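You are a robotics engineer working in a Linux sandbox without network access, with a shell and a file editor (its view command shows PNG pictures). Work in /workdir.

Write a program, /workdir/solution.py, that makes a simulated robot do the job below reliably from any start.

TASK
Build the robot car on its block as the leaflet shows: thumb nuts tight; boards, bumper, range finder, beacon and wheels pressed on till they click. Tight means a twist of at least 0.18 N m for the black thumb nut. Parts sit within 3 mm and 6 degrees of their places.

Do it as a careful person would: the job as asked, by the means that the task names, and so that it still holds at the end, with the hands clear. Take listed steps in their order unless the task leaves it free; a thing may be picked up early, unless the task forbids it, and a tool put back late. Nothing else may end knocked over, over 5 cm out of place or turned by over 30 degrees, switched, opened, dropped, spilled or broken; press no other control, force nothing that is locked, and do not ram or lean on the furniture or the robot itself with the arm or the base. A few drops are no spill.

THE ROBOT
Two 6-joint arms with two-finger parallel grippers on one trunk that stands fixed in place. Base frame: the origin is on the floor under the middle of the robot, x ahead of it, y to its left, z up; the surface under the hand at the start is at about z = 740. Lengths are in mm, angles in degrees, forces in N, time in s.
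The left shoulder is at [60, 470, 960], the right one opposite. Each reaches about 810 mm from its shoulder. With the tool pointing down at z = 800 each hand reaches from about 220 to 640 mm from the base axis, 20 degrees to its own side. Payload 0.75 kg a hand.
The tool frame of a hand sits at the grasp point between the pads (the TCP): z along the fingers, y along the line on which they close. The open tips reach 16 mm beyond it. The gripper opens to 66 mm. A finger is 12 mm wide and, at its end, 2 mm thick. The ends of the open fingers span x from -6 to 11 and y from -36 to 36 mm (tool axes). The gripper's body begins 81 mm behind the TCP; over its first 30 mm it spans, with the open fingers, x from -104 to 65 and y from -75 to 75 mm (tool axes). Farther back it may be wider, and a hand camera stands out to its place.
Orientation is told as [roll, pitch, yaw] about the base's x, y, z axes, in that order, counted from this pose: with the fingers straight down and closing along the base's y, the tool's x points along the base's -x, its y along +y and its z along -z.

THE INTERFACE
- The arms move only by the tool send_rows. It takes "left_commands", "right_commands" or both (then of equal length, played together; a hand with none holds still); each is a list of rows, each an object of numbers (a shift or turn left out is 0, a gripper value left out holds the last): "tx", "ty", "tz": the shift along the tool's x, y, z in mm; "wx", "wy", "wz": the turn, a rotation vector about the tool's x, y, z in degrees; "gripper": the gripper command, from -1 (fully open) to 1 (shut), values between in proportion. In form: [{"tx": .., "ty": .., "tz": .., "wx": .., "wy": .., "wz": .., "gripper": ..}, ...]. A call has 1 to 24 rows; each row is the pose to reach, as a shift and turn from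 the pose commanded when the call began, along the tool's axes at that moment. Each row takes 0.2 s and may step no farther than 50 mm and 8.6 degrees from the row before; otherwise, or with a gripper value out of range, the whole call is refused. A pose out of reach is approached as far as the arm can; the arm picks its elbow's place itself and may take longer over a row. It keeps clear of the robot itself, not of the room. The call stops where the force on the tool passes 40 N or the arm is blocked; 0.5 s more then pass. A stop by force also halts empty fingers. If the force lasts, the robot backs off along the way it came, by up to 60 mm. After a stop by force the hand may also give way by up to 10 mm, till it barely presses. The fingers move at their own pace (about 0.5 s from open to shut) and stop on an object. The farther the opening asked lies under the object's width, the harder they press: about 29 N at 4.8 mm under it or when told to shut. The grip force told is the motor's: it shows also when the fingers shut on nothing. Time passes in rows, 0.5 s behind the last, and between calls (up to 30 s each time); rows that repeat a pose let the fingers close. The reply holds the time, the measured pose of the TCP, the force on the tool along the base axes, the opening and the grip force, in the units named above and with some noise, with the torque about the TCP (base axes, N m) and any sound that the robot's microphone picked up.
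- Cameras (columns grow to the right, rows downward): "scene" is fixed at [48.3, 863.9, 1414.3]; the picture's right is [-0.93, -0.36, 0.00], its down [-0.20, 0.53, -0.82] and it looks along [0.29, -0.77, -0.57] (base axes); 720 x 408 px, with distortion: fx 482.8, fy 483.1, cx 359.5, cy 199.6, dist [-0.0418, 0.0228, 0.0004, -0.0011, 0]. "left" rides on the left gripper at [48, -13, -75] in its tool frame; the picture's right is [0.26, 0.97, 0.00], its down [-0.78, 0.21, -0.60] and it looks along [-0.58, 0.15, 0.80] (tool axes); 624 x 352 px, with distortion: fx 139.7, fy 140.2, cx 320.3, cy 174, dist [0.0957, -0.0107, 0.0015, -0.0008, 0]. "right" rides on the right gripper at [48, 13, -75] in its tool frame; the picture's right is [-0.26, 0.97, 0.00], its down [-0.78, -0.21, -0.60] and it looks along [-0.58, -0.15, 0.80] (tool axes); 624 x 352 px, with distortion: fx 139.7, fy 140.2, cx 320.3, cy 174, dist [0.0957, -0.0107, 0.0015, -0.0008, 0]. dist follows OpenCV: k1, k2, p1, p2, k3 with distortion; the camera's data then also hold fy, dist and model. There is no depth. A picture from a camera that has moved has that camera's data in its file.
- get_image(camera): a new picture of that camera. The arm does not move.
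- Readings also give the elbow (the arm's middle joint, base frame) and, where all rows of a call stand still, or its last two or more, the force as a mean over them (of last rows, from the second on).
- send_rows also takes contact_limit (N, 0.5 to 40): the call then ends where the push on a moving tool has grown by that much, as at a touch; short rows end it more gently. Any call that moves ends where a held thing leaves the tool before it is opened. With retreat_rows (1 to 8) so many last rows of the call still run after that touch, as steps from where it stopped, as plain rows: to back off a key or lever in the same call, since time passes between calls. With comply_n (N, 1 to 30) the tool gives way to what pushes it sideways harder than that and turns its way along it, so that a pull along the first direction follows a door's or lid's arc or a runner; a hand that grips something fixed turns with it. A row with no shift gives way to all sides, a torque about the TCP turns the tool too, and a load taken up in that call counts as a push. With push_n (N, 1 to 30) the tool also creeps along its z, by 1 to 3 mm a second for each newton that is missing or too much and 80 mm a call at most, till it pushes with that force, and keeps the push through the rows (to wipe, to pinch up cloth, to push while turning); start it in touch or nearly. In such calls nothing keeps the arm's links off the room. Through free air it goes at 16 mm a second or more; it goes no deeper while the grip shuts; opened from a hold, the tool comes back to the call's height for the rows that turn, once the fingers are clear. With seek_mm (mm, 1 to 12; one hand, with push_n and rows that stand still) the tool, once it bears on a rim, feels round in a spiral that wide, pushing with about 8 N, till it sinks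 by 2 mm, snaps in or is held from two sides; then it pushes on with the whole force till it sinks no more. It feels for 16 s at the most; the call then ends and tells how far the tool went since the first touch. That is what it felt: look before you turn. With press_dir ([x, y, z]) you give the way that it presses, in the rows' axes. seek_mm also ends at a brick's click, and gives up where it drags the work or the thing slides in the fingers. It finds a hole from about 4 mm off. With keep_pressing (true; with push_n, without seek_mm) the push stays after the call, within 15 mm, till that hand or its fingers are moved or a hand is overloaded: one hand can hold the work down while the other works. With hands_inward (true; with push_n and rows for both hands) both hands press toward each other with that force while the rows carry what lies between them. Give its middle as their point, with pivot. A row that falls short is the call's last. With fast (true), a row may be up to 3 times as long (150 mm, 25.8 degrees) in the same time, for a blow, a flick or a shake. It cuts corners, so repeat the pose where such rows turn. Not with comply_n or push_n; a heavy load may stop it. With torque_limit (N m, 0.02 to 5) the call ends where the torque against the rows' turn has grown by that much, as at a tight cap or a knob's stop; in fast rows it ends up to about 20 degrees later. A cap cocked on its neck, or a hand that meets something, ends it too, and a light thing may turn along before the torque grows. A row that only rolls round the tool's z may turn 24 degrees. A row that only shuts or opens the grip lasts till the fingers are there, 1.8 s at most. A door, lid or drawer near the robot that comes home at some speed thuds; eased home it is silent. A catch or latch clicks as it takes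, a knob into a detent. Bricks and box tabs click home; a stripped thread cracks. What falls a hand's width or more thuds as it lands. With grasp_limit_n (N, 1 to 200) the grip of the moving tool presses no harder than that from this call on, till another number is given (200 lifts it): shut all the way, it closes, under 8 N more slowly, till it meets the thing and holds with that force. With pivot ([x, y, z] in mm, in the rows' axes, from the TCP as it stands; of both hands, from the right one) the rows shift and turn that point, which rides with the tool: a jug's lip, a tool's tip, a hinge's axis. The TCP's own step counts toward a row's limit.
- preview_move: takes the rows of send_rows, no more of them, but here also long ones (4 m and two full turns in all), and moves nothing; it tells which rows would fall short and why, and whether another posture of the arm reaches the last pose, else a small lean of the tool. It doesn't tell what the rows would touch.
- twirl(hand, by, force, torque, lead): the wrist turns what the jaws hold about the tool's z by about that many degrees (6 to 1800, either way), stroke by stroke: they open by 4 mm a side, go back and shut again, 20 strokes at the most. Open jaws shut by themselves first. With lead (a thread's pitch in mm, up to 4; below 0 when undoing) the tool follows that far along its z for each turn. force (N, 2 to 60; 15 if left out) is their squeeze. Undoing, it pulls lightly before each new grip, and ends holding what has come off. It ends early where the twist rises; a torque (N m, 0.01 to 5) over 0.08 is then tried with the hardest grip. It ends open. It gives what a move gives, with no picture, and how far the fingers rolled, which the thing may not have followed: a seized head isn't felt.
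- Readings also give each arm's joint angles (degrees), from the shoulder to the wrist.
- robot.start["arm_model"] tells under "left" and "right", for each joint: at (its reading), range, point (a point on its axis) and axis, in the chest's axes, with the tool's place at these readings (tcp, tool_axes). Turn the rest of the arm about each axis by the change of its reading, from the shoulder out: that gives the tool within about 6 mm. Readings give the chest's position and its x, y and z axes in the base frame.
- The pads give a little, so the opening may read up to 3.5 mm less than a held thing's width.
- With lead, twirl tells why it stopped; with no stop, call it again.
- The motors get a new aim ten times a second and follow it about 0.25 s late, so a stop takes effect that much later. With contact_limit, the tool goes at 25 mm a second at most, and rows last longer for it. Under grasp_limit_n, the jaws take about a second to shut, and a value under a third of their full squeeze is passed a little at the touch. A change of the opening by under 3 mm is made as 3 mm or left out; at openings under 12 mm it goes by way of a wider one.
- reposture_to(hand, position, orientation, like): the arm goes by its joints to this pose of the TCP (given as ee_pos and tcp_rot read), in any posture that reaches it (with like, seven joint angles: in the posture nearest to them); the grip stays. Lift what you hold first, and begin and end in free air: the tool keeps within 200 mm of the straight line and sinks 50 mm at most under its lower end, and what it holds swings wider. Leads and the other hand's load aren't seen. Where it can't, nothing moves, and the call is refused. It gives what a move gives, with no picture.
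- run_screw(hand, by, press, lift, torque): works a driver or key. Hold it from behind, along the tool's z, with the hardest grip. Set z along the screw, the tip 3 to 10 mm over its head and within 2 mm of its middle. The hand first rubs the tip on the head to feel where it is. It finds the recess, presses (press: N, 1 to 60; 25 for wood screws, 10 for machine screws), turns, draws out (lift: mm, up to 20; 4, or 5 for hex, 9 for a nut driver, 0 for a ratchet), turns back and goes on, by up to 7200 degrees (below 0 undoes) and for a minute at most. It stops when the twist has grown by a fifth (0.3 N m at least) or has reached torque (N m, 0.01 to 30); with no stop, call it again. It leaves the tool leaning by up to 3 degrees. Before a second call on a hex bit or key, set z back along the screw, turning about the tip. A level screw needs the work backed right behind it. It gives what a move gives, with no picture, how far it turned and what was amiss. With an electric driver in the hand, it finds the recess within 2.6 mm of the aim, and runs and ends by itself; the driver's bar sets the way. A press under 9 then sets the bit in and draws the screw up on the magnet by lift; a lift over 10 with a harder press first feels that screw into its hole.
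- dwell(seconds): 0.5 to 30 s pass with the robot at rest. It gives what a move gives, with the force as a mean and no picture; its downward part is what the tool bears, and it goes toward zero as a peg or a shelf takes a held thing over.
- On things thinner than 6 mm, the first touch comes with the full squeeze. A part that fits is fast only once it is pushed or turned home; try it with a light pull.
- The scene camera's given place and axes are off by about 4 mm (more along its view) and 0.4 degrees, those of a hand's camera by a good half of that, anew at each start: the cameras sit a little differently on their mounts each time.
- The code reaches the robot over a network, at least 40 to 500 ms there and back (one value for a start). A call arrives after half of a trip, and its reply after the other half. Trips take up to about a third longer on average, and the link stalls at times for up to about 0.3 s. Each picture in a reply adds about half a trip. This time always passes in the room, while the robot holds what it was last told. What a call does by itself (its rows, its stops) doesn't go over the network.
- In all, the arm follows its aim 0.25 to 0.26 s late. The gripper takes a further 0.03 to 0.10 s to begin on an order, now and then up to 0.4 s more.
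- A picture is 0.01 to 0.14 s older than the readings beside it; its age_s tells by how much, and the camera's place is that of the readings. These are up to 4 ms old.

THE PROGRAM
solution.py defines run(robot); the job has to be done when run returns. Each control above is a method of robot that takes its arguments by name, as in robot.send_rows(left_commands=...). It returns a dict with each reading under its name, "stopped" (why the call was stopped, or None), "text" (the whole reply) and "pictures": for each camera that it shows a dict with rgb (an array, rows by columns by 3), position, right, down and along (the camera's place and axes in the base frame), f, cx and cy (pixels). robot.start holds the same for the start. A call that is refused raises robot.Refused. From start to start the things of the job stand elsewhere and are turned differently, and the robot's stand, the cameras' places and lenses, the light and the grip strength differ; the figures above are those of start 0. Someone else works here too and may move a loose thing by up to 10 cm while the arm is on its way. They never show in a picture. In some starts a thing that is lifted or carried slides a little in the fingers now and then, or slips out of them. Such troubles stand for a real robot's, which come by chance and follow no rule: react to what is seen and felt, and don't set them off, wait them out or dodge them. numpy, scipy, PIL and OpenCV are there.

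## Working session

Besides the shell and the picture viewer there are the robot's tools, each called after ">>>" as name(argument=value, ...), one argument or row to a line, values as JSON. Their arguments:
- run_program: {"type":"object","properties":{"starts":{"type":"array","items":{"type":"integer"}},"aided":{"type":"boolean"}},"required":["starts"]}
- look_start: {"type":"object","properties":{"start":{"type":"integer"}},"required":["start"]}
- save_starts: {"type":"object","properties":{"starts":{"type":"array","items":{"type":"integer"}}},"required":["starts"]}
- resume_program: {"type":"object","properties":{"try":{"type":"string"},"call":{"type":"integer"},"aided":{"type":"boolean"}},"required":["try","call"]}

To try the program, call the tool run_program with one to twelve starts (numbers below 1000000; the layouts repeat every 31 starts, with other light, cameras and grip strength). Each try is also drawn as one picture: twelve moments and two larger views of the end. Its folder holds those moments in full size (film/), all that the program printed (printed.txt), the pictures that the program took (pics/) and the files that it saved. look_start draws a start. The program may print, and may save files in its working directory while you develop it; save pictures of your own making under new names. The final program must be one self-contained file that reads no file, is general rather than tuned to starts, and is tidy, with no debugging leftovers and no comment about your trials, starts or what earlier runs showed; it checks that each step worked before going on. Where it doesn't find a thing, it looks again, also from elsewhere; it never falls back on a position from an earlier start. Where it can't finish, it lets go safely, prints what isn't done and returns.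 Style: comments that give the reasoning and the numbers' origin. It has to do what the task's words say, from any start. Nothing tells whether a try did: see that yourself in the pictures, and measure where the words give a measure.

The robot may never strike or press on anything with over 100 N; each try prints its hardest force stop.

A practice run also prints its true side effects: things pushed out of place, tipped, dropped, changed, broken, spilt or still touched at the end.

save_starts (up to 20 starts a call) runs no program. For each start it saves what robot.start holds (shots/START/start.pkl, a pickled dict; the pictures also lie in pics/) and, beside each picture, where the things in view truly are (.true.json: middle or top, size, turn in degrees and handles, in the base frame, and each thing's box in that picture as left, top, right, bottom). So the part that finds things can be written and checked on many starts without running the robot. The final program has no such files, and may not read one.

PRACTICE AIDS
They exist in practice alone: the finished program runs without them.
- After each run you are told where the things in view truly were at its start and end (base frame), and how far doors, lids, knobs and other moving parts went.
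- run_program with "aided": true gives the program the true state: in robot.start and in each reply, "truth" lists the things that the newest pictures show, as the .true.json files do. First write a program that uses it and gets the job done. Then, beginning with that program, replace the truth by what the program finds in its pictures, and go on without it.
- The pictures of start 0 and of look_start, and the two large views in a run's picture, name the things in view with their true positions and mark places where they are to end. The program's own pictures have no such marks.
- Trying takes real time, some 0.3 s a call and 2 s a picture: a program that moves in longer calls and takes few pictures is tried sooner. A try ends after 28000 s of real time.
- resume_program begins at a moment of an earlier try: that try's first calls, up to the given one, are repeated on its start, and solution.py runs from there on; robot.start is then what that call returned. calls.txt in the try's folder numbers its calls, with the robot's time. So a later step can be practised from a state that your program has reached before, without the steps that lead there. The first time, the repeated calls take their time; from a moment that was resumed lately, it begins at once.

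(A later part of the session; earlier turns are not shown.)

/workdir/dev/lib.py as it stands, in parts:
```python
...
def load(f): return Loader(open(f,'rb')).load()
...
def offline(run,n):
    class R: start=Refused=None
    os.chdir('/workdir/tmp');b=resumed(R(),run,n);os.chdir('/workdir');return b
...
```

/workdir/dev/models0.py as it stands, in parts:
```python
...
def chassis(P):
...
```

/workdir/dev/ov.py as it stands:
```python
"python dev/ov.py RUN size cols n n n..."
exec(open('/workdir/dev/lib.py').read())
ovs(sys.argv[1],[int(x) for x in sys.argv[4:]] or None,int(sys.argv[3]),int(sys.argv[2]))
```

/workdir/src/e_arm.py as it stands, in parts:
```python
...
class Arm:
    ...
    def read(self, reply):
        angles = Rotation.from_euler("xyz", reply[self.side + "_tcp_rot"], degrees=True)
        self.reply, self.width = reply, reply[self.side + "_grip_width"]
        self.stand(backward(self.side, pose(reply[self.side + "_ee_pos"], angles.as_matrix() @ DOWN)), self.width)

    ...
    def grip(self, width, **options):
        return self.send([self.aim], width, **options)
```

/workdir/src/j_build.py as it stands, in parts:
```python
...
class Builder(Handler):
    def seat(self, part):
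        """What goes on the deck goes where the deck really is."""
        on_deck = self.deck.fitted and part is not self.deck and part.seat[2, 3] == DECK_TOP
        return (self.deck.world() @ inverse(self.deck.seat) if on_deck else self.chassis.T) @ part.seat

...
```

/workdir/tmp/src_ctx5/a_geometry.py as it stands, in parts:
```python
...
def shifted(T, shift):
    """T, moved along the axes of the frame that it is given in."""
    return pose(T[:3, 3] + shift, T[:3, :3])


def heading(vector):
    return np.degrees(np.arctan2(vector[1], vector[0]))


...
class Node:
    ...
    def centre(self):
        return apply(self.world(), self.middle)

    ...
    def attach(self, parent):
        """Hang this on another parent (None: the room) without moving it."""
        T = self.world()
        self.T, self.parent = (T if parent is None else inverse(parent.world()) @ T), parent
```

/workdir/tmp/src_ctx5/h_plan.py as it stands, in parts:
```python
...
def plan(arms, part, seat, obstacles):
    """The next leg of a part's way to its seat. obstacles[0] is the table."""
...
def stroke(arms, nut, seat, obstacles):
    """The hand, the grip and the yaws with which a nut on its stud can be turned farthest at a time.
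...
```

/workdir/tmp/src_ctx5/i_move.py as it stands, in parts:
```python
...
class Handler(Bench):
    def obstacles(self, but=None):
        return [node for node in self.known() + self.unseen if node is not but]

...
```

>>> run_program(
  starts=[2,6,7,8],
)

```text
start 2: the program ran to its end; ended at 1723 s after 733 calls; force stops 1, the hardest at 50 N; side effects: none; picture: runs/046_start2/film.png
truly, at the start (base frame, mm): drive motor middle [552.0, 239.0, 751.0], turned -161.0 degrees; drive motor middle [504.0, -138.0, 751.0], turned -9.0 degrees; motor clamp middle [423.0, 495.0, 749.0], turned -68.0 degrees; cell pack middle [470.0, 284.0, 755.0], turned 76.0 degrees; short spacer middle [423.0, -44.0, 746.0], turned -148.0 degrees; long spacer middle [336.0, -78.0, 760.0], turned 138.0 degrees; car deck middle [464.0, -319.0, 771.0], turned -87.0 degrees; purple battery middle [506.0, 408.0, 763.0], turned -33.0 degrees; kit wheel middle [697.0, 245.0, 773.0], turned 67.0 degrees; kit wheel middle [596.0, -137.0, 773.0], turned 88.0 degrees; driver board middle [532.0, 489.0, 755.0], turned -14.0 degrees; bumper middle [579.0, 343.0, 750.0], turned -127.0 degrees; black thumb nut middle [539.0, 138.0, 747.0], turned 4.0 degrees; black thumb nut middle [473.0, -42.0, 747.0], turned -145.0 degrees; kit breadboard middle [570.0, -201.0, 745.0], turned -178.0 degrees; controller board middle [412.0, -128.0, 750.0], turned -83.0 degrees
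truly, at the end (base frame, mm): drive motor middle [570.0, 4.0, 795.0], turned 164.0 degrees; car deck middle [512.0, 50.0, 834.0], turned -90.0 degrees; purple battery middle [614.0, 50.0, 850.0], turned -90.0 degrees; kit wheel middle [697.0, 245.0, 773.0], turned 67.0 degrees; kit wheel middle [596.0, -137.0, 773.0], turned 88.0 degrees; bumper middle [409.0, 50.0, 794.0], turned -91.0 degrees; black thumb nut middle [438.0, 50.0, 835.0], turned -43.0 degrees; black thumb nut middle [588.0, 49.0, 834.0], turned 36.0 degrees; kit breadboard middle [477.0, 49.0, 832.0], turned -90.0 degrees; controller board middle [540.0, 49.0, 837.0], turned -90.0 degrees; range finder middle [276.0, -123.0, 749.0], turned -36.0 degrees; beacon middle [616.0, -50.0, 749.0], turned -102.0 degrees; car chassis middle [513.0, 49.0, 802.0], turned -90.0 degrees; car leaflet middle [799.0, -55.0, 873.0], turned -84.0 degrees; deck rest middle [459.0, -319.0, 750.0], turned -87.0 degrees
Trying again: the right arm was stopped (out of reach).
Trying again: no grip on the beacon has room.
Trying again: no grip on the beacon has room.
Trying again: no grip on the beacon has room.
Trying again: no grip on the beacon has room.
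Trying again: no grip on the beacon has room.
Trying again: no grip on the beacon has room.
FAILED the beacon couldn't be fitted

start 6: the program ran to its end; ended at 270 s after 103 calls; force stops 0; side effects: none; picture: runs/046_start6/film.png
truly, at the start (base frame, mm): drive motor middle [662.0, 201.0, 751.0], turned -172.0 degrees; drive motor middle [607.0, -59.0, 751.0], turned -3.0 degrees; motor clamp middle [504.0, 213.0, 749.0], turned -55.0 degrees; cell pack middle [517.0, 330.0, 755.0], turned 46.0 degrees; short spacer middle [515.0, -46.0, 746.0], turned -110.0 degrees; long spacer middle [378.0, 178.0, 760.0], turned 81.0 degrees; car deck middle [512.0, -326.0, 771.0], turned -90.0 degrees; purple battery middle [571.0, 187.0, 763.0], turned -92.0 degrees; kit wheel middle [615.0, 270.0, 773.0], turned 101.0 degrees; kit wheel middle [703.0, -163.0, 773.0], turned 93.0 degrees; driver board middle [570.0, 402.0, 755.0], turned 93.0 degrees; bumper middle [653.0, 139.0, 750.0], turned 6.0 degrees; black thumb nut middle [416.0, -60.0, 747.0], turned 28.0 degrees; black thumb nut middle [427.0, 258.0, 747.0], turned -111.0 degrees; kit breadboard middle [353.0, 82.0, 745.0], turned -45.0 degrees; controller board middle [509.0, -150.0, 750.0], turned -152.0 degrees
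truly, at the end (base frame, mm): drive motor middle [621.0, 94.0, 795.0], turned 153.0 degrees; drive motor middle [607.0, -59.0, 751.0], turned -3.0 degrees; motor clamp middle [504.0, 213.0, 749.0], turned -55.0 degrees; cell pack middle [517.0, 330.0, 755.0], turned 46.0 degrees; short spacer middle [515.0, -46.0, 746.0], turned -110.0 degrees; long spacer middle [378.0, 178.0, 760.0], turned 81.0 degrees; car deck middle [512.0, -326.0, 771.0], turned -90.0 degrees; purple battery middle [571.0, 187.0, 763.0], turned -92.0 degrees; kit wheel middle [615.0, 270.0, 773.0], turned 101.0 degrees; kit wheel middle [703.0, -163.0, 773.0], turned 93.0 degrees; driver board middle [570.0, 402.0, 755.0], turned 93.0 degrees; bumper middle [653.0, 139.0, 750.0], turned 6.0 degrees; black thumb nut middle [416.0, -60.0, 747.0], turned 28.0 degrees; black thumb nut middle [427.0, 258.0, 747.0], turned -111.0 degrees; kit breadboard middle [353.0, 82.0, 745.0], turned -45.0 degrees; controller board middle [509.0, -150.0, 750.0], turned -152.0 degrees
Trying again: no grip on the right motor has room.
Trying again: no grip on the right motor has room.
Trying again: no grip on the right motor has room.
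Trying again: no grip on the right motor has room.
Trying again: no grip on the right motor has room.
Trying again: no grip on the right motor has room.
FAILED the right motor couldn't be fitted

start 7: the program ran to its end; ended at 1092 s after 441 calls; force stops 0; side effects: none; picture: runs/046_start7/film.png
truly, at the start (base frame, mm): drive motor middle [588.0, 119.0, 751.0], turned -169.0 degrees; drive motor middle [609.0, -175.0, 751.0], turned 32.0 degrees; motor clamp middle [690.0, 235.0, 749.0], turned 11.0 degrees; cell pack middle [509.0, 96.0, 755.0], turned -87.0 degrees; short spacer middle [376.0, 242.0, 746.0], turned -87.0 degrees; long spacer middle [460.0, 66.0, 760.0], turned 176.0 degrees; car deck middle [614.0, -431.0, 771.0], turned -100.0 degrees; purple battery middle [340.0, 210.0, 763.0], turned -68.0 degrees; kit wheel middle [522.0, 177.0, 773.0], turned 89.0 degrees; kit wheel middle [588.0, -266.0, 773.0], turned 95.0 degrees; driver board middle [492.0, 289.0, 755.0], turned -127.0 degrees; bumper middle [296.0, -79.0, 750.0], turned 24.0 degrees; black thumb nut middle [352.0, -265.0, 747.0], turned -109.0 degrees; black thumb nut middle [390.0, -151.0, 747.0], turned 59.0 degrees; kit breadboard middle [333.0, 54.0, 745.0], turned -5.0 degrees; controller board middle [476.0, -245.0, 750.0], turned -116.0 degrees
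truly, at the end (base frame, mm): drive motor middle [569.0, -6.0, 795.0], turned 162.0 degrees; drive motor middle [569.0, -96.0, 795.0], turned 22.0 degrees; motor clamp middle [587.0, -50.0, 810.0], turned -91.0 degrees; cell pack middle [516.0, -50.0, 799.0], turned 90.0 degrees; short spacer middle [587.0, -50.0, 817.0], turned -145.0 degrees; long spacer middle [436.0, -49.0, 804.0], turned -118.0 degrees; car deck middle [511.0, -50.0, 835.0], turned -91.0 degrees; purple battery middle [340.0, 210.0, 763.0], turned -68.0 degrees; kit wheel middle [522.0, 177.0, 773.0], turned 89.0 degrees; kit wheel middle [588.0, -266.0, 773.0], turned 95.0 degrees; driver board middle [471.0, -50.0, 799.0], turned -90.0 degrees; bumper middle [408.0, -49.0, 794.0], turned -90.0 degrees; black thumb nut middle [437.0, -50.0, 835.0], turned -22.0 degrees; black thumb nut middle [390.0, -151.0, 747.0], turned 59.0 degrees; kit breadboard middle [333.0, 54.0, 745.0], turned -5.0 degrees; controller board middle [476.0, -245.0, 750.0], turned -116.0 degrees
Trying again: the jaws missed the front nut.
Trying again: the front nut didn't get tight.
Trying again: the front nut didn't get tight.
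FAILED the front nut isn't tight

start 8: the program ran to its end; ended at 817 s after 432 calls; force stops 0; side effects: none; picture: runs/046_start8/film.png
truly, at the start (base frame, mm): drive motor middle [587.0, 201.0, 751.0], turned -177.0 degrees; drive motor middle [577.0, -52.0, 751.0], turned 6.0 degrees; motor clamp middle [555.0, 364.0, 749.0], turned 150.0 degrees; cell pack middle [455.0, 183.0, 755.0], turned -64.0 degrees; short spacer middle [596.0, 153.0, 746.0], turned -108.0 degrees; long spacer middle [401.0, 351.0, 760.0], turned 169.0 degrees; car deck middle [420.0, -343.0, 771.0], turned -75.0 degrees; purple battery middle [241.0, 323.0, 763.0], turned 93.0 degrees; kit wheel middle [559.0, 288.0, 773.0], turned 109.0 degrees; kit wheel middle [578.0, -202.0, 773.0], turned 102.0 degrees; driver board middle [378.0, 209.0, 755.0], turned -62.0 degrees; bumper middle [448.0, 282.0, 750.0], turned -9.0 degrees; black thumb nut middle [514.0, 172.0, 747.0], turned -66.0 degrees; black thumb nut middle [239.0, 16.0, 747.0], turned 141.0 degrees; kit breadboard middle [470.0, -72.0, 745.0], turned -89.0 degrees; controller board middle [403.0, -175.0, 750.0], turned -109.0 degrees
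truly, at the end (base frame, mm): drive motor middle [570.0, 95.0, 795.0], turned 162.0 degrees; drive motor middle [570.0, 5.0, 795.0], turned 54.0 degrees; motor clamp middle [588.0, 51.0, 810.0], turned 90.0 degrees; cell pack middle [518.0, 50.0, 799.0], turned 90.0 degrees; short spacer middle [588.0, 51.0, 817.0], turned -86.0 degrees; long spacer middle [437.0, 51.0, 804.0], turned 9.0 degrees; car deck middle [514.0, -79.0, 759.0], turned -96.0 degrees; purple battery middle [241.0, 323.0, 763.0], turned 93.0 degrees; kit wheel middle [559.0, 288.0, 773.0], turned 109.0 degrees; kit wheel middle [578.0, -202.0, 773.0], turned 102.0 degrees; driver board middle [472.0, 50.0, 799.0], turned -89.0 degrees; bumper middle [409.0, 50.0, 794.0], turned -90.0 degrees; black thumb nut middle [514.0, 172.0, 747.0], turned -66.0 degrees; black thumb nut middle [239.0, 16.0, 747.0], turned 141.0 degrees; kit breadboard middle [470.0, -72.0, 745.0], turned -89.0 degrees; controller board middle [402.0, -176.0, 750.0], turned -107.0 degrees
Trying again: the right motor isn't where it was.
Trying again: the jaws didn't get the deck.
Trying again: the right arm was stopped (out of reach).
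Trying again: the right arm was stopped (out of reach).
Trying again: the deck fell out of the jaws.
Trying again: the deck can't be found.
Trying again: the deck can't be found.
FAILED the deck couldn't be fitted
```

```bash
cd /workdir && awk '/checkpoint .* short spacer/{f=1} f' runs/046_start8/notes.txt | grep -vE "^glance|^seek" | cut -c1-150 | head -90
```

```text
== checkpoint 249 short spacer
leg deck right 9.62 True lean [12, 12] [-102.55  -13.2     8.3 ]
there? deck 0.72 else 0.68 0.74 0.25 0.08
  #252 see 0.73/547 block 0.60 tool [0.1 0.0 0.4 0.0 0.0 -0.0] part [-0.2 -0.2 0.1 0.0 0.1 0.1]
  #254 see 0.67/634 block 0.66 tool [0.0 -0.1 0.0 -0.0 -0.0 -0.0] part [-0.3 0.0 0.0 0.0 -0.0 -0.0]
gripping deck [-0.3  -0.03 -0.69]
width 0.00 22.10
TROUBLE the jaws didn't get the deck
leg deck right 9.69 True lean [12, 12] [-102.55  -13.2     8.3 ]
there? deck 0.71 else 0.69 0.72 0.12 0.04
  #268 see 0.72/537 block 0.79 tool [-0.0 0.1 0.1 -0.0 0.0 -0.0] part [-0.1 -0.0 0.0 0.0 -0.0 0.0]
  #270 see 0.67/630 block 0.79 tool [0.0 -0.1 -0.1 -0.0 -0.0 0.0] part [-0.3 0.3 -0.0 -0.0 -0.0 -0.0]
gripping deck [-0.18  0.52 -0.32]
width 21.80 22.10
  #276 see 0.24/739 block 0.00 tool [0.0 0.0 0.0 0.0 0.0 0.0] part [-0.4 0.6 -1.6 -2.0 -0.1 0.0]
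  #278 see 0.24/683 chass 0.27 tool [0.0 0.1 -0.2 0.0 -0.0 0.0] part [-0.1 0.1 -0.2 0.2 0.0 0.0]
  #280 see 0.24/703 chass 0.22 tool [0.1 0.0 0.1 -0.0 -0.0 0.0] part [0.0 0.1 -0.1 -0.2 -0.0 0.0]
peck [0 0 0] [ 1.52 -0.51 12.17]
SLID deck 0.12 0.39 [ -1.54  -0.74   3.42   0.82 -22.35   1.53]
  #284 see 0.43/622 chass 0.20 tool [0.0 0.2 -0.0 -0.0 -0.0 0.0] part [0.0 -0.5 2.3 3.4 -0.5 -0.0]
swing 0 [79.44 -4.71 19.83] [-70.4    1.16  16.17]
TROUBLE the right arm was stopped (out of reach)
  #287 see 0.41/650 block 0.00 tool [0.0 -0.0 0.0 -0.0 -0.0 0.0] part [-0.1 -0.2 2.0 2.3 -0.7 0.1]
  #291 see 0.72/462 block 0.25 tool [-0.1 0.1 0.3 -0.1 -0.0 -0.0] part [5.9 -0.3 0.2 -0.0 -0.2 -0.5]
leg deck right 9.70 True lean [12, 12] [-102.55  -13.2     8.3 ]
there? deck 0.73 else 0.67 0.73 0.24 0.06
  #300 see 0.73/532 block 0.72 tool [0.0 -0.0 0.1 0.0 0.0 0.0] part [-0.0 -0.1 0.0 0.0 0.0 -0.0]
  #302 see 0.67/637 block 0.72 tool [0.1 -0.1 0.0 -0.0 -0.0 0.0] part [-0.3 0.2 0.0 -0.0 -0.0 -0.1]
gripping deck [-0.25  0.22 -0.29]
width 21.80 22.10
  #307 see 0.27/741 block 0.00 tool [0.0 0.0 0.0 0.0 0.0 0.0] part [-0.6 0.2 -0.6 -1.5 -0.7 0.3]
  #309 see 0.26/687 chass 0.21 tool [0.2 0.1 -0.0 0.0 -0.0 0.1] part [-0.1 0.2 -0.3 0.1 0.1 0.1]
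  #311 see 0.27/686 chass 0.21 tool [0.0 0.1 -0.0 0.0 -0.0 0.0] part [0.0 0.5 -0.1 0.2 -0.0 0.3]
peck [0 0 0] [ 1.6   0.85 15.33]
peck [0 0 0] [ 2.18 -0.39 13.99]
peck [1.02 0.59 0.  ] [ 2.94  0.16 13.33]
SLID deck 0.12 0.44 [ -0.51  -0.67   1.23   0.45 -23.4    1.65]
  #321 see 0.45/578 chass 0.25 tool [0.1 0.1 -0.0 0.0 -0.0 0.1] part [0.0 -0.0 0.1 -0.1 -0.2 -0.0]
TROUBLE the right arm was stopped (out of reach)
  #324 see 0.39/640 block 0.26 tool [-0.0 0.0 0.0 -0.0 0.0 -0.0] part [0.1 0.0 -0.2 0.6 0.1 0.1]
  #328 see 0.72/465 block 0.27 tool [-0.1 0.0 0.4 -0.1 -0.0 -0.0] part [6.6 -0.2 0.2 -0.0 -0.2 -0.1]
leg deck right 9.70 True lean [12, 12] [-102.55  -13.2     8.3 ]
there? deck 0.73 else 0.67 0.73 0.37 0.10
  #337 see 0.72/528 block 0.67 tool [0.0 -0.0 0.0 -0.0 0.0 0.0] part [0.0 -0.1 0.0 0.0 -0.0 -0.0]
  #339 see 0.68/635 block 0.67 tool [0.0 -0.1 0.1 -0.0 -0.0 0.0] part [-0.0 -0.1 0.1 -0.0 -0.0 -0.1]
gripping deck [-0.61  0.21 -0.74]
width 20.80 22.10
SLID deck 0.17 0.35 [-0.99  0.1   5.11  1.33  0.69 -1.99]
  #347 see 0.35/689 block 0.69 tool [-0.0 0.0 0.0 -0.0 -0.0 -0.0] part [-0.1 -0.0 0.5 0.1 -0.4 -0.0]
SLID deck 0.39 0.57 [ 0.27  0.02  0.97  2.5  -1.07 -0.58]
  #349 see 0.56/696 chass 0.25 tool [0.0 0.3 0.0 -0.0 -0.0 0.1] part [0.1 0.1 -0.1 0.1 -0.1 -0.0]
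TROUBLE the deck fell out of the jaws
TROUBLE the deck can't be found
TROUBLE the deck can't be found
FAILED the deck couldn't be fitted
```

```bash
cd /workdir && for r in 045_start1 045_start3 045_start4 045_start5 046_start2 046_start7; do echo == $r; awk '/checkpoint .* short spacer/{f=1;next} /checkpoint .* deck/{f=0} f' runs/$r/notes.txt | grep -vE "^glance|^seek|there|^gripping" | sed 's/ tool \[[^]]*\]//' | cut -c1-110 | awk '/^width/{g=1} g||/^leg/' | head -16; done; python dev/ov.py 046_start8 400 3 270 276 280 284 321 349
```

```text
== 045_start1
leg deck right 5.84 True lean [0, 0] [-102.55  -13.2     7.7 ]
width 21.80 22.10
  #268 see 0.53/728 block 0.35 part [-0.2 -0.4 -0.3 0.2 0.0 -0.1]
  #270 see 0.58/687 chass 0.39 part [0.1 0.1 -0.2 -0.2 -0.0 -0.1]
  #272 see 0.57/681 chass 0.37 part [-0.1 -0.0 -0.0 -0.1 0.0 -0.0]
peck [0 0] [-1.27  0.29  6.99]
  #276 see 0.56/673 chass 0.39 part [-0.1 -0.0 0.0 -0.1 0.0 -0.0]
swing 0 [73.88 -0.24  8.12] [-76.12  -0.57   7.45]
  #280 see 0.70/496 chass 0.39 part [0.6 -0.2 -0.6 0.2 0.5 -0.3]
placed deck 0.70 [0.86 0.46]
  #280 see 0.69/497 chass 0.40 part [-0.6 0.2 -0.4 0.0 0.2 -0.3]
== 045_start3
leg deck right 5.83 True lean [0, 0] [-102.55  -13.2     7.7 ]
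width 21.70 22.10
  #265 see 0.62/697 block 0.40 part [-0.4 -0.8 -0.1 -0.0 0.0 0.2]
  #267 see 0.64/676 chass 0.33 part [-0.1 -0.1 0.0 -0.3 0.1 0.0]
  #269 see 0.63/689 chass 0.36 part [-0.0 -0.0 -0.0 -0.1 0.0 -0.0]
peck [0 0] [-0.76  0.05  7.61]
  #273 see 0.60/685 chass 0.37 part [-0.0 -0.1 0.0 -0.0 0.0 -0.0]
swing 0 [73.02  0.43 10.31] [-76.97  -0.68   9.06]
  #277 see 0.73/462 chass 0.36 part [0.1 -0.2 -2.1 -0.9 0.5 0.1]
placed deck 0.73 [1.39 0.29]
  #277 see 0.72/467 chass 0.39 part [-0.0 0.7 -0.4 -0.0 0.1 -0.1]
== 045_start4
leg deck right 5.80 True lean [0, 0] [-102.55  -13.2     7.7 ]
width 21.80 22.10
  #384 see 0.54/684 block 0.30 part [-0.2 -0.1 -0.4 0.1 0.2 0.2]
  #386 see 0.61/663 chass 0.43 part [-0.1 -0.1 0.0 -0.2 0.1 0.0]
  #388 see 0.62/677 chass 0.42 part [-0.0 0.0 0.0 0.1 0.0 0.0]
peck [0 0] [-0.75  0.04  6.92]
  #392 see 0.60/674 chass 0.41 part [-0.0 -0.1 -0.1 -0.2 0.1 -0.0]
swing 0 [73.97  0.44 10.06] [-76.03   0.18   8.91]
  #396 see 0.71/487 chass 0.45 part [0.1 -0.3 -0.6 -0.4 0.4 -0.1]
placed deck 0.71 [0.78 0.37]
  #396 see 0.71/492 chass 0.44 part [-0.7 -0.1 -0.0 -0.0 0.0 -0.4]
== 045_start5
leg deck right 9.33 True lean [12, 12] [-102.55  -13.2     8.3 ]
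width 21.80 22.10
  #263 see 0.58/761 block 0.34 part [0.3 -0.3 -0.0 0.0 -0.2 -0.4]
  #265 see 0.52/730 chass 0.29 part [0.1 0.0 -0.2 0.0 -0.0 -0.1]
  #267 see 0.53/714 chass 0.29 part [0.0 0.0 -0.0 -0.0 -0.0 -0.0]
peck [0 0] [-0.81 -0.58  3.98]
  #271 see 0.51/725 chass 0.22 part [0.0 0.1 -0.3 0.1 0.1 0.0]
swing 0 [74.18 -0.48  9.7 ] [-75.82  -0.87   8.83]
  #275 see 0.65/537 chass 0.19 part [-0.2 -0.7 -0.9 0.1 0.6 0.0]
placed deck 0.65 [0.78 0.43]
  #275 see 0.64/527 chass 0.20 part [-0.4 0.3 -0.3 0.1 0.2 -0.1]
== 046_start2
leg deck right 9.81 True lean [18, 18] [-102.55  -13.2     8.9 ]
width 21.70 22.10
  #250 see 0.31/750 block 0.26 part [-0.1 -0.2 1.1 -0.8 -0.9 -0.5]
SLID deck 0.33 0.50 [ 0.1  -0.12  1.23  2.48 -0.93 -0.71]
  #252 see 0.50/759 chass 0.17 part [0.1 0.0 -0.1 0.0 -0.1 -0.0]
  #254 see 0.51/745 chass 0.18 part [0.0 0.1 -0.0 -0.0 -0.0 -0.0]
peck [0 0 0] [ 1.81  0.5  13.67]
peck [0 0 0] [ 1.32  0.92 11.29]
SLID deck 0.07 0.61 [  0.7    0.03  -0.96   0.02 -26.21   0.62]
  #261 see 0.61/662 chass 0.14 part [-0.0 -0.0 0.1 0.1 0.0 0.0]
swing 0 [75.94 -3.61 15.91] [-73.97   1.27  17.68]
TROUBLE the right arm was stopped (out of reach)
  #264 see 0.60/671 block 0.36 part [0.0 0.0 -0.2 -0.2 0.1 0.0]
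  #268 see 0.69/501 block 0.31 part [6.8 1.9 0.2 0.0 -0.1 0.3]
leg deck right 9.80 True lean [18, 18] [-102.55  -13.2     8.9 ]
  #277 see 0.70/547 block 0.29 part [0.0 -0.1 0.0 0.1 0.0 -0.0]
== 046_start7
leg deck right 5.67 True lean [0, 0] [-102.55  -13.2     7.7 ]
width 21.60 22.10
  #313 see 0.62/715 block 0.37 part [-0.0 0.2 -0.5 -0.1 -0.0 0.2]
  #315 see 0.60/674 chass 0.40 part [0.0 0.1 -3.1 -3.3 1.1 0.1]
  #317 see 0.59/697 chass 0.36 part [0.0 0.0 -0.2 -0.3 0.1 -0.0]
peck [0 0 0] [-1.01 -0.56  7.38]
  #321 see 0.59/681 chass 0.36 part [0.1 0.0 -0.1 0.0 -0.0 -0.1]
swing 0 [73.1  -0.69 11.17] [-76.89  -1.18   9.61]
  #325 see 0.70/504 chass 0.34 part [-0.6 -0.3 -0.4 -0.0 0.4 -0.1]
placed deck 0.70 [1.39 0.29]
  #325 see 0.70/505 chass 0.34 part [-1.2 -0.5 -0.2 0.1 0.1 -0.0]
```

View /workdir/tmp/a.png

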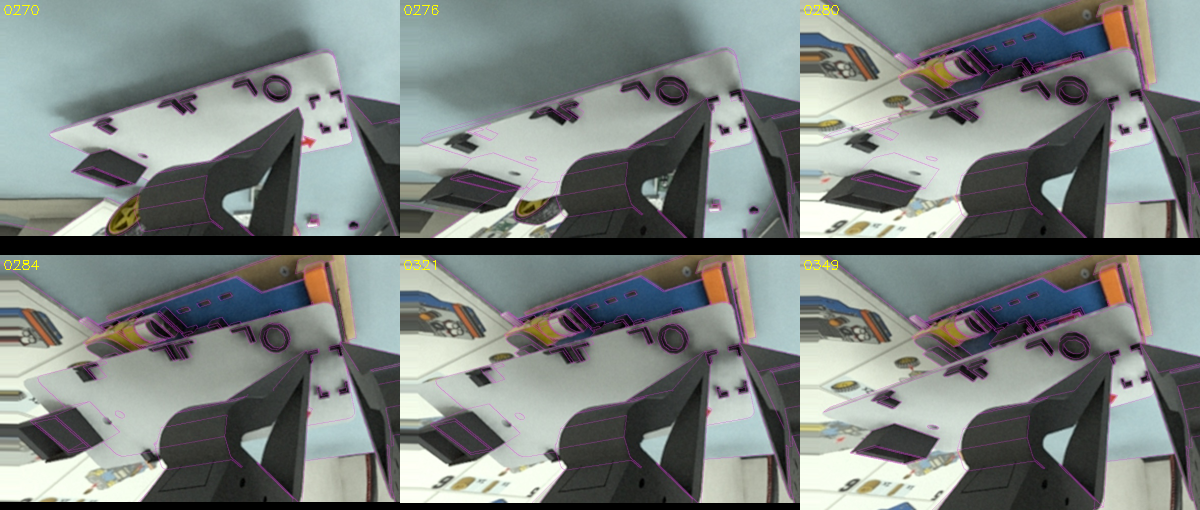

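```bash
cd /workdir && python - <<'E'
import json,glob
for k in range(16):
    T={}
    for f in sorted(glob.glob(f'shots/{k}/pics/*.true.json')):
        for x in json.load(open(f))['things']: T[(x['name'],tuple(x['centre']))]=x
    g=lambda n:[(*[int(v) for v in x['centre'][:2]],int(x['yaw'])) for x in T.values() if n in x['name']]
    print(k,len(T),'ch',g('chassis'),'deck',g('car deck'),'wh',g('wheel'),'bea',g('beacon'),g('finder'))
E
awk '/checkpoint .* deck/{f=1} f' runs/046_start7/notes.txt | sed 's/ tool \[[^]]*\]//' | cut -c1-120 | head -75
```

```text
0 16 ch [] deck [(513, -357, -94)] wh [(622, 246, 86), (579, -195, 79)] bea [] []
1 16 ch [] deck [(465, -426, -91)] wh [(592, 182, 107), (595, -281, 76)] bea [] []
2 16 ch [] deck [(464, -319, -87)] wh [(697, 245, 67), (596, -137, 88)] bea [] []
3 16 ch [] deck [(546, -458, -66)] wh [(658, 139, 77), (603, -292, 123)] bea [] []
4 16 ch [] deck [(514, -429, -92)] wh [(487, 55, 90), (691, -242, 91)] bea [] []
5 16 ch [] deck [(527, -312, -90)] wh [(621, 249, 86), (544, -186, 114)] bea [] [(637, -420, -125)]
6 16 ch [] deck [(512, -326, -90)] wh [(615, 270, 101), (703, -163, 93)] bea [] []
7 16 ch [] deck [(614, -431, -100)] wh [(522, 177, 89), (588, -266, 95)] bea [] []
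8 16 ch [] deck [(420, -343, -75)] wh [(559, 288, 109), (578, -202, 102)] bea [] []
9 16 ch [] deck [(402, -341, -57)] wh [(566, 264, 128), (494, -80, 64)] bea [] []
10 16 ch [] deck [(471, -443, -69)] wh [(494, 71, 56), (615, -251, 89)] bea [] []
11 16 ch [] deck [(528, -452, -78)] wh [(616, 145, 121), (597, -243, 81)] bea [] []
12 16 ch [] deck [(556, -420, -85)] wh [(629, 166, 93), (601, -254, 86)] bea [] []
13 16 ch [] deck [(598, -390, -101)] wh [(540, 153, 95), (598, -254, 85)] bea [] []
14 16 ch [] deck [(550, -274, -93)] wh [(593, 286, 92), (583, -152, 105)] bea [] []
15 16 ch [] deck [(612, -328, -120)] wh [(499, 317, 75), (596, -154, 86)] bea [] []
== checkpoint 325 deck
leg front nut right 3.89 True lean [12, 12] [ 0.  0. 10.]
there? front nut 0.85 else 0.74 0.84 0.07 0.01
  #327 see 0.72/52 chass 0.19 part [0.1 -0.2 -0.0 -0.0 -0.0 -0.3]
  #329 see 0.75/64 block 0.44 part [0.1 0.0 -0.1 -0.0 -0.0 -0.0]
gripping front nut [-0.57 -0.17 -0.83]
width 24.70 25.40
  #333 see 0.55/72 block 0.40 part [-0.6 -0.4 -0.2 0.0 -0.1 0.1]
  #336 see 0.56/65 deck 0.70 part [0.0 -0.1 -0.0 0.0 -0.0 0.0]
  #338 see 0.51/69 deck 0.67 part [0.1 -0.0 -0.0 0.0 -0.0 0.0]
peck [0 0 0] [ 0.16 -0.21  5.45]
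lowered 5.25
  #343 see 0.82/56 deck 0.76 part [-0.0 -0.1 -0.3 -0.1 -0.1 0.1]
placed front nut 0.82 [1.13 0.33]
  #343 see 0.80/55 deck 0.76 part [-0.3 -0.0 -0.0 -0.0 -0.0 -0.0]
stroke right 0.00 -164 -464 5.92
  #346 see 0.57/56 deck 0.75 part [-0.2 -0.1 0.6 0.0 -0.1 -0.0]
300 None 6.56 24.70 [0.05] [0.19 0.61 0.98]
  #352 see 0.46/67 deck 0.70 part [-0.1 -0.3 1.0 0.1 -0.0 -0.0]
300 None 6.70 24.40 [0.06] [0.39 1.49 0.4 ]
  #357 see 0.44/68 deck 0.71 part [0.0 -0.2 0.3 0.0 -0.0 -0.0]
300 None 6.13 24.40 [0.09] [ 0.44  0.61 -0.17]
  #362 see 0.48/63 deck 0.71 part [0.0 -0.2 0.4 0.0 -0.0 -0.0]
300 None 5.73 24.40 [0.07] [0.2  0.02 0.53]
  #367 see 0.40/70 deck 0.70 part [0.0 -0.2 0.2 0.0 0.0 0.0]
300 None 5.07 24.40 [0.] [ 0.13 -0.43  0.47]
  #372 see 0.41/68 deck 0.70 part [0.1 -0.3 0.2 0.0 0.0 -0.0]
300 None 4.40 24.20 [0.05] [-0.04 -0.25  0.78]
  #377 see 0.34/60 deck 0.70 part [0.1 -0.3 0.6 0.1 0.0 0.0]
300 None 4.18 24.20 [0.06] [0.21 0.4  0.37]
  #382 see 0.34/65 deck 0.71 part [0.1 -0.2 0.3 0.0 0.0 -0.0]
300 stopped in row 21 (right hand): the held thing left the tool; the comm 3.60 0.00 [nan] [  7.2  -10.61  -5.7 ]
TROUBLE the jaws missed the front nut
stroke right 0.00 -164 -464 3.60
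  #391 see 0.38/61 deck 0.74 part [0.2 -0.0 -0.7 0.0 0.0 -0.0]
300 stopped in row 3 (right hand): the torque grew by the amount asked; th 2.90 24.20 [nan] [-0.06  0.22  1.39]
36 None 2.90 31.20 [0.   0.05 0.02] [-0.17  1.1   0.33]
36 None 2.80 24.40 [0.35 0.36 0.22] [ 0.05 -0.62  0.05]
36 None 2.70 24.40 [0.32 0.38 0.18] [0.35 0.39 0.05]
twists [0.   0.   0.35 0.33]
  #413 see 0.44/57 deck 0.73 part [0.1 -0.0 -0.5 0.0 0.0 -0.0]
TROUBLE the front nut didn't get tight
stroke right 0.00 -164 -464 2.22
  #417 see 0.47/64 deck 0.75 part [0.1 -0.1 -0.4 0.0 0.0 -0.0]
300 stopped in row 4 (right hand): the torque grew by the amount asked; th 1.82 24.20 [nan] [-0.76 -0.11 -0.42]
36 None 1.82 31.20 [0.05 0.02 0.  ] [0.2  0.17 0.53]
36 None 1.72 24.70 [0.3  0.42 0.14] [ 0.05  0.27 -0.44]
36 None 1.62 24.70 [0.31 0.46 0.21] [-0.1  -0.23 -0.02]
twists [0.   0.   0.4  0.44]
  #439 see 0.45/61 deck 0.71 part [0.1 -0.1 -0.1 0.0 0.0 -0.0]
TROUBLE the front nut didn't get tight
FAILED the front nut isn't tight
```

```bash
cd /workdir && cat > tmp/t.py <<'E'
import json,numpy as np,cv2
from PIL import Image
for k in range(16):
    c=json.load(open(f'shots/{k}/pics/000_scene.json'));im=np.array(Image.open(f'shots/{k}/pics/000_scene.png').convert('RGB')).astype(float)
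    m=((im[...,2]>1.6*im[...,0])&(im[...,2]>1.15*im[...,1])&(im[...,2]>70)).astype(np.uint8)
    v,u=np.nonzero(m)
    n=cv2.undistortPoints(np.c_[u,v].astype(np.float32)[:,None],np.array([[c['f'],0,c['cx']],[0,c['fy'],c['cy']],[0,0,1]]),np.array(c['dist']))[:,0]
    r=n[:,:1]*c['right']+n[:,1:]*c['down']+c['along'];p=np.array(c['position'])+r*(783.8-c['position'][2])/r[:,2:]
    p=p[(abs(p[:,1])<130)&(p[:,0]>350)&(p[:,0]<720)]
    print(k,len(p),np.percentile(p[:,0],[0.5,99.5]).round(),np.percentile(p[:,1],[1,99]).round()) if len(p) else print(k,0)
E
python tmp/t.py; python - <<'E'
import pickle
s=pickle.load(open('/workdir/shots/0/start.pkl','rb'))
m=s['arm_model']['right']
print([(j['at'],j['range']) for j in (m['joints'] if isinstance(m,dict) and 'joints' in m else m)] if 1 else m)
E
```

```text
0 2064 [402. 619.] [ -2. 107.]
1 3792 [403. 625.] [-102.    5.]
2 2335 [398. 620.] [  1. 113.]
3 2337 [404. 631.] [-93.  19.]
4 2626 [401. 619.] [-109.   -1.]
5 524 [505. 624.] [  3. 110.]
6 2346 [442. 661.] [ -5. 103.]
7 1435 [393. 613.] [-103.    6.]
8 1852 [402. 621.] [  6. 114.]
9 1195 [409. 618.] [  6. 114.]
10 2470 [404. 625.] [-114.   -4.]
11 2388 [396. 615.] [-97.  11.]
12 2643 [398. 618.] [-110.   -3.]
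13 2413 [401. 622.] [-95.  14.]
14 1794 [402. 691.] [-9. 99.]
15 2233 [409. 656.] [ -3. 105.]Traceback (most recent call last):
  File "<stdin>", line 4, in <module>
TypeError: string indices must be integers, not 'str'
```

```bash
cd /workdir && cat > dev/plans.py <<'E'
"python dev/plans.py RUN [dx] : plan all parts offline from the 'found' checkpoint"
exec(open('/workdir/dev/lib.py').read())
def first(run): return min(int(f.split('cp')[-1][:-4]) for f in glob.glob(f'/workdir/runs/{run}*/cp*.pkl'))
lean=lambda T:int(round(np.degrees(np.arccos(-T[2,2].clip(-1,1)))))
def plans(run,dx=0,show=8.5):
    b=offline(run,first(run));b.chassis.T=shifted(b.chassis.T,X*dx);o=[];t0=time.time()
    for p in b.parts:
        s=''
        if not p.found: o.append(p.name+' NOTFOUND');continue
        try:
            for k in range(5):
                q,l=b.next_leg(p) if hasattr(b,'next_leg') else (p,plan(b.arms,p,b.seat(p),b.obstacles(p)))
                s+=f' {"" if q is p else "<"+q.name+">"}{l.arm.side[0]}{lean(l.start@l.grip.T)}/{lean(l.end@l.grip.T)}'+('' if k else f'={l.cost:.0f}')
                q.T=l.end;q.raised=0
                if k==0: c=l.cost
                if l.last: break
            if c>show or k: o.append(p.name+s)
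        except Failed: o.append(p.name.upper()+s+' NONE')
        p.T=b.seat(p);p.fitted=True;p.attach(b.chassis)
        if 'nut' in p.name:
            w=stroke(b.arms,p,b.chassis.T@p.seat,b.obstacles(p));o.append('STROKE NONE' if w is None else f'[{w[0].side[0]}{lean(w[1].T)} {w[2][0]-w[2][-1]}]')
    print(run,b.chassis.T[:2,3].round(),f'{time.time()-t0:.0f}s:',' | '.join(o),flush=True)
if __name__=='__main__':
    for r in sys.argv[1:]: plans(*[r.split('+')[0]],*[float(v) for v in r.split('+')[1:]])
E
python dev/plans.py 046_start6 046_start2 046_start8 046_start7
```

```text
046_start6 [566.  47.] 11s: left motor l30/30=9 | RIGHT MOTOR NONE | MOTOR CLAMP NONE | BUMPER NONE | short spacer r18/18=13 l42/42 | deck r24/24=12 | [l24 156] | [l48 28] | controller board r0/0=15 l48/48 | breadboard l0/0=11 l24/24 | battery l60/60=11 | range finder r36/54=10 l12/12 | RIGHT WHEEL NONE
046_start2 [512.  54.] 12s: right motor r0/0=13 l48/48 | motor clamp l42/42=9 | deck r18/18=10 | [l0 300] | rear nut r48/48=9 | [l42 44] | controller board r0/0=11 l24/24 | BEACON NONE | range finder r0/0=13 r42/48 l6/6 | RIGHT WHEEL NONE
046_start8 [507.  53.] 11s: right motor r36/36=15 l48/48 | motor clamp l48/48=10 | deck r12/12=10 | [l0 300] | [l42 44] | controller board r48/48=11 | beacon r12/12=10 l36/54 | range finder r0/0=13 r42/48 l6/6 | right wheel r12/36=10
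046_start7 [509. -52.] 12s: left motor l30/30=14 r48/48 | cell pack l12/12=10 r30/30 | motor clamp l36/36=16 r42/42 | driver board l12/12=10 r6/6 | short spacer l12/12=10 r30/30 | [r0 300] | [r42 40] | breadboard l30/30=9 | battery l12/12=10 r48/48 | RANGE FINDER NONE
```

```bash
cd /workdir && cat > tmp/t.py <<'E'
import sys;sys.argv=['x']
exec(open('/workdir/dev/plans.py').read())
for run,names in (('046_start6',['right motor','motor clamp','bumper','right wheel']),('046_start2',['beacon','right wheel']),('046_start7',['range finder'])):
    b=offline(run,first(run));print(run)
    for p in b.parts:
        if p.name in names: print(' ',p.name,p.centre().round(),round(heading(p.T[:3,0])));why(b,p,False,2);why(b,p,True,2)
        p.T=b.seat(p);p.fitted=True;p.attach(b.chassis)
E
python tmp/t.py | cut -c1-220
```

```text
046_start6
  right motor [610. -62. 751.] -5
  right motor start right 0 
  right motor start left 0 
  right motor end right 0 
  right motor end left 0 
  motor clamp [508. 210. 749.] 35
  motor clamp start right 0 
  motor clamp start left 502 [4.0 battery lean12 up0 [0. 0. 7.] c0.3] [4.0 battery lean6 up0 [0. 0. 7.] c0.3]
  motor clamp end right 0 
  motor clamp end left 0 
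  bumper [657. 136. 750.] 96
  bumper start right 0 
  bumper start left 30 [-7.8 left motor lean36 up0 [-2. 12. 13.] c2.1] [-7.9 left motor lean42 up1 [-2. 12. 13.] c1.9]
  bumper end right 42 [2.4 own lean18 up1 [ -2. -12.  13.] c3.9] [2.4 own lean24 up1 [ -2. -12.  13.] c1.8]
  bumper end left 70 [2.4 own lean24 up0 [-2. 12. 13.] c0.6] [2.4 own lean24 up1 [-2. 12. 13.] c0.7]
  right wheel [ 708. -166.  772.] 6
  right wheel start right 129 [4.0 battery lean60 up0 [ 0.  0. 27.] c3.3] [4.0 battery lean54 up0 [ 0.  0. 27.] c2.7]
  right wheel start left 0 
  right wheel end right 0 
  right wheel end left 0 
046_start2
  beacon [615. -46. 749.] -106
  beacon start right 10 [-3.2 table lean40 up1 [ 0.  0. 20.] c2.6] [-3.2 table lean40 up1 [ 0.  0. 20.] c2.6]
  beacon start left 0 
  beacon end right 128 [2.6 own lean24 up1 [ 0.  0. 20.] c1.2] [2.6 own lean12 up1 [ 0.  0. 20.] c2.3]
  beacon end left 192 [2.6 own lean24 up1 [ 0.  0. 20.] c3.5] [2.6 own lean12 up1 [ 0.  0. 20.] c3.5]
  right wheel [ 596. -132.  772.] -2
  right wheel start right 328 [4.0 battery lean60 up0 [ 0.  0. 27.] c2.3] [4.0 battery lean54 up0 [ 0.  0. 27.] c1.9]
  right wheel start left 0 
  right wheel end right 94 [-4.9 controller board lean48 up0 [ 0.  0. 30.] c3.4] [-5.0 controller board lean42 up0 [ 0.  0. 30.] c3.0]
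  right wheel end left 0 
046_start7
  range finder [ 658. -322.  749.] -155
  range finder start right 0 
  range finder start left 0 
  range finder end right 28 [2.7 own lean60 up0 [ 2.  0. 18.] c2.2] [2.7 own lean54 up0 [ 2.  0. 18.] c1.8]
  range finder end left 14 [2.7 own lean60 up0 [ 2.  0. 18.] c2.4] [2.7 own lean54 up0 [ 2.  0. 18.] c2.1]
```

```bash
cd /workdir && python - <<'E'
import json,glob,numpy as np
rows={}
for k in range(16):
    for x in json.load(open(f'shots/{k}/pics/000_scene.true.json'))['things']:
        c=np.array(x['centre'][:2]);o=[]
        for sy in(470,-470):
            d=c-(60,sy);D=np.hypot(*d);phi=abs((np.degrees(np.arctan2(d[1],d[0]))-x['yaw']+90)%180-90);o.append((D,phi))
        D,phi=min(o)
        if D>596: rows.setdefault(x['name'],[]).append(f'{k}:{D:.0f}/{phi:.0f}')
for n,r in rows.items(): print(n,' '.join(r))
E
```

```text
drive motor 0:660/26 0:692/18 1:665/29 1:615/40 3:598/67 4:599/61 4:606/28 5:645/47 5:674/33 6:659/32 6:684/40 7:634/45 7:623/4 8:665/33 9:618/8 9:654/38 10:650/38 11:694/29 12:665/54 12:654/9 13:612/40 13:609/47 14:666/23 15:602/50 15:660/38
kit wheel 0:605/72 1:605/45 2:676/86 2:631/56 3:683/74 4:671/71 5:603/72 6:713/67 10:597/67 11:644/29 12:645/59 14:612/74 15:622/55
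black thumb nut 0:614/27 1:608/17 1:643/47 3:697/80 5:598/76 9:706/64 10:657/7
short spacer 3:605/11 6:622/27 8:623/77 11:663/28
bumper 3:612/33 6:679/35 10:616/60
motor clamp 7:672/31 15:623/55
long spacer 10:695/6 13:683/85
kit breadboard 10:609/89
purple battery 11:696/84
cell pack 13:604/32
```

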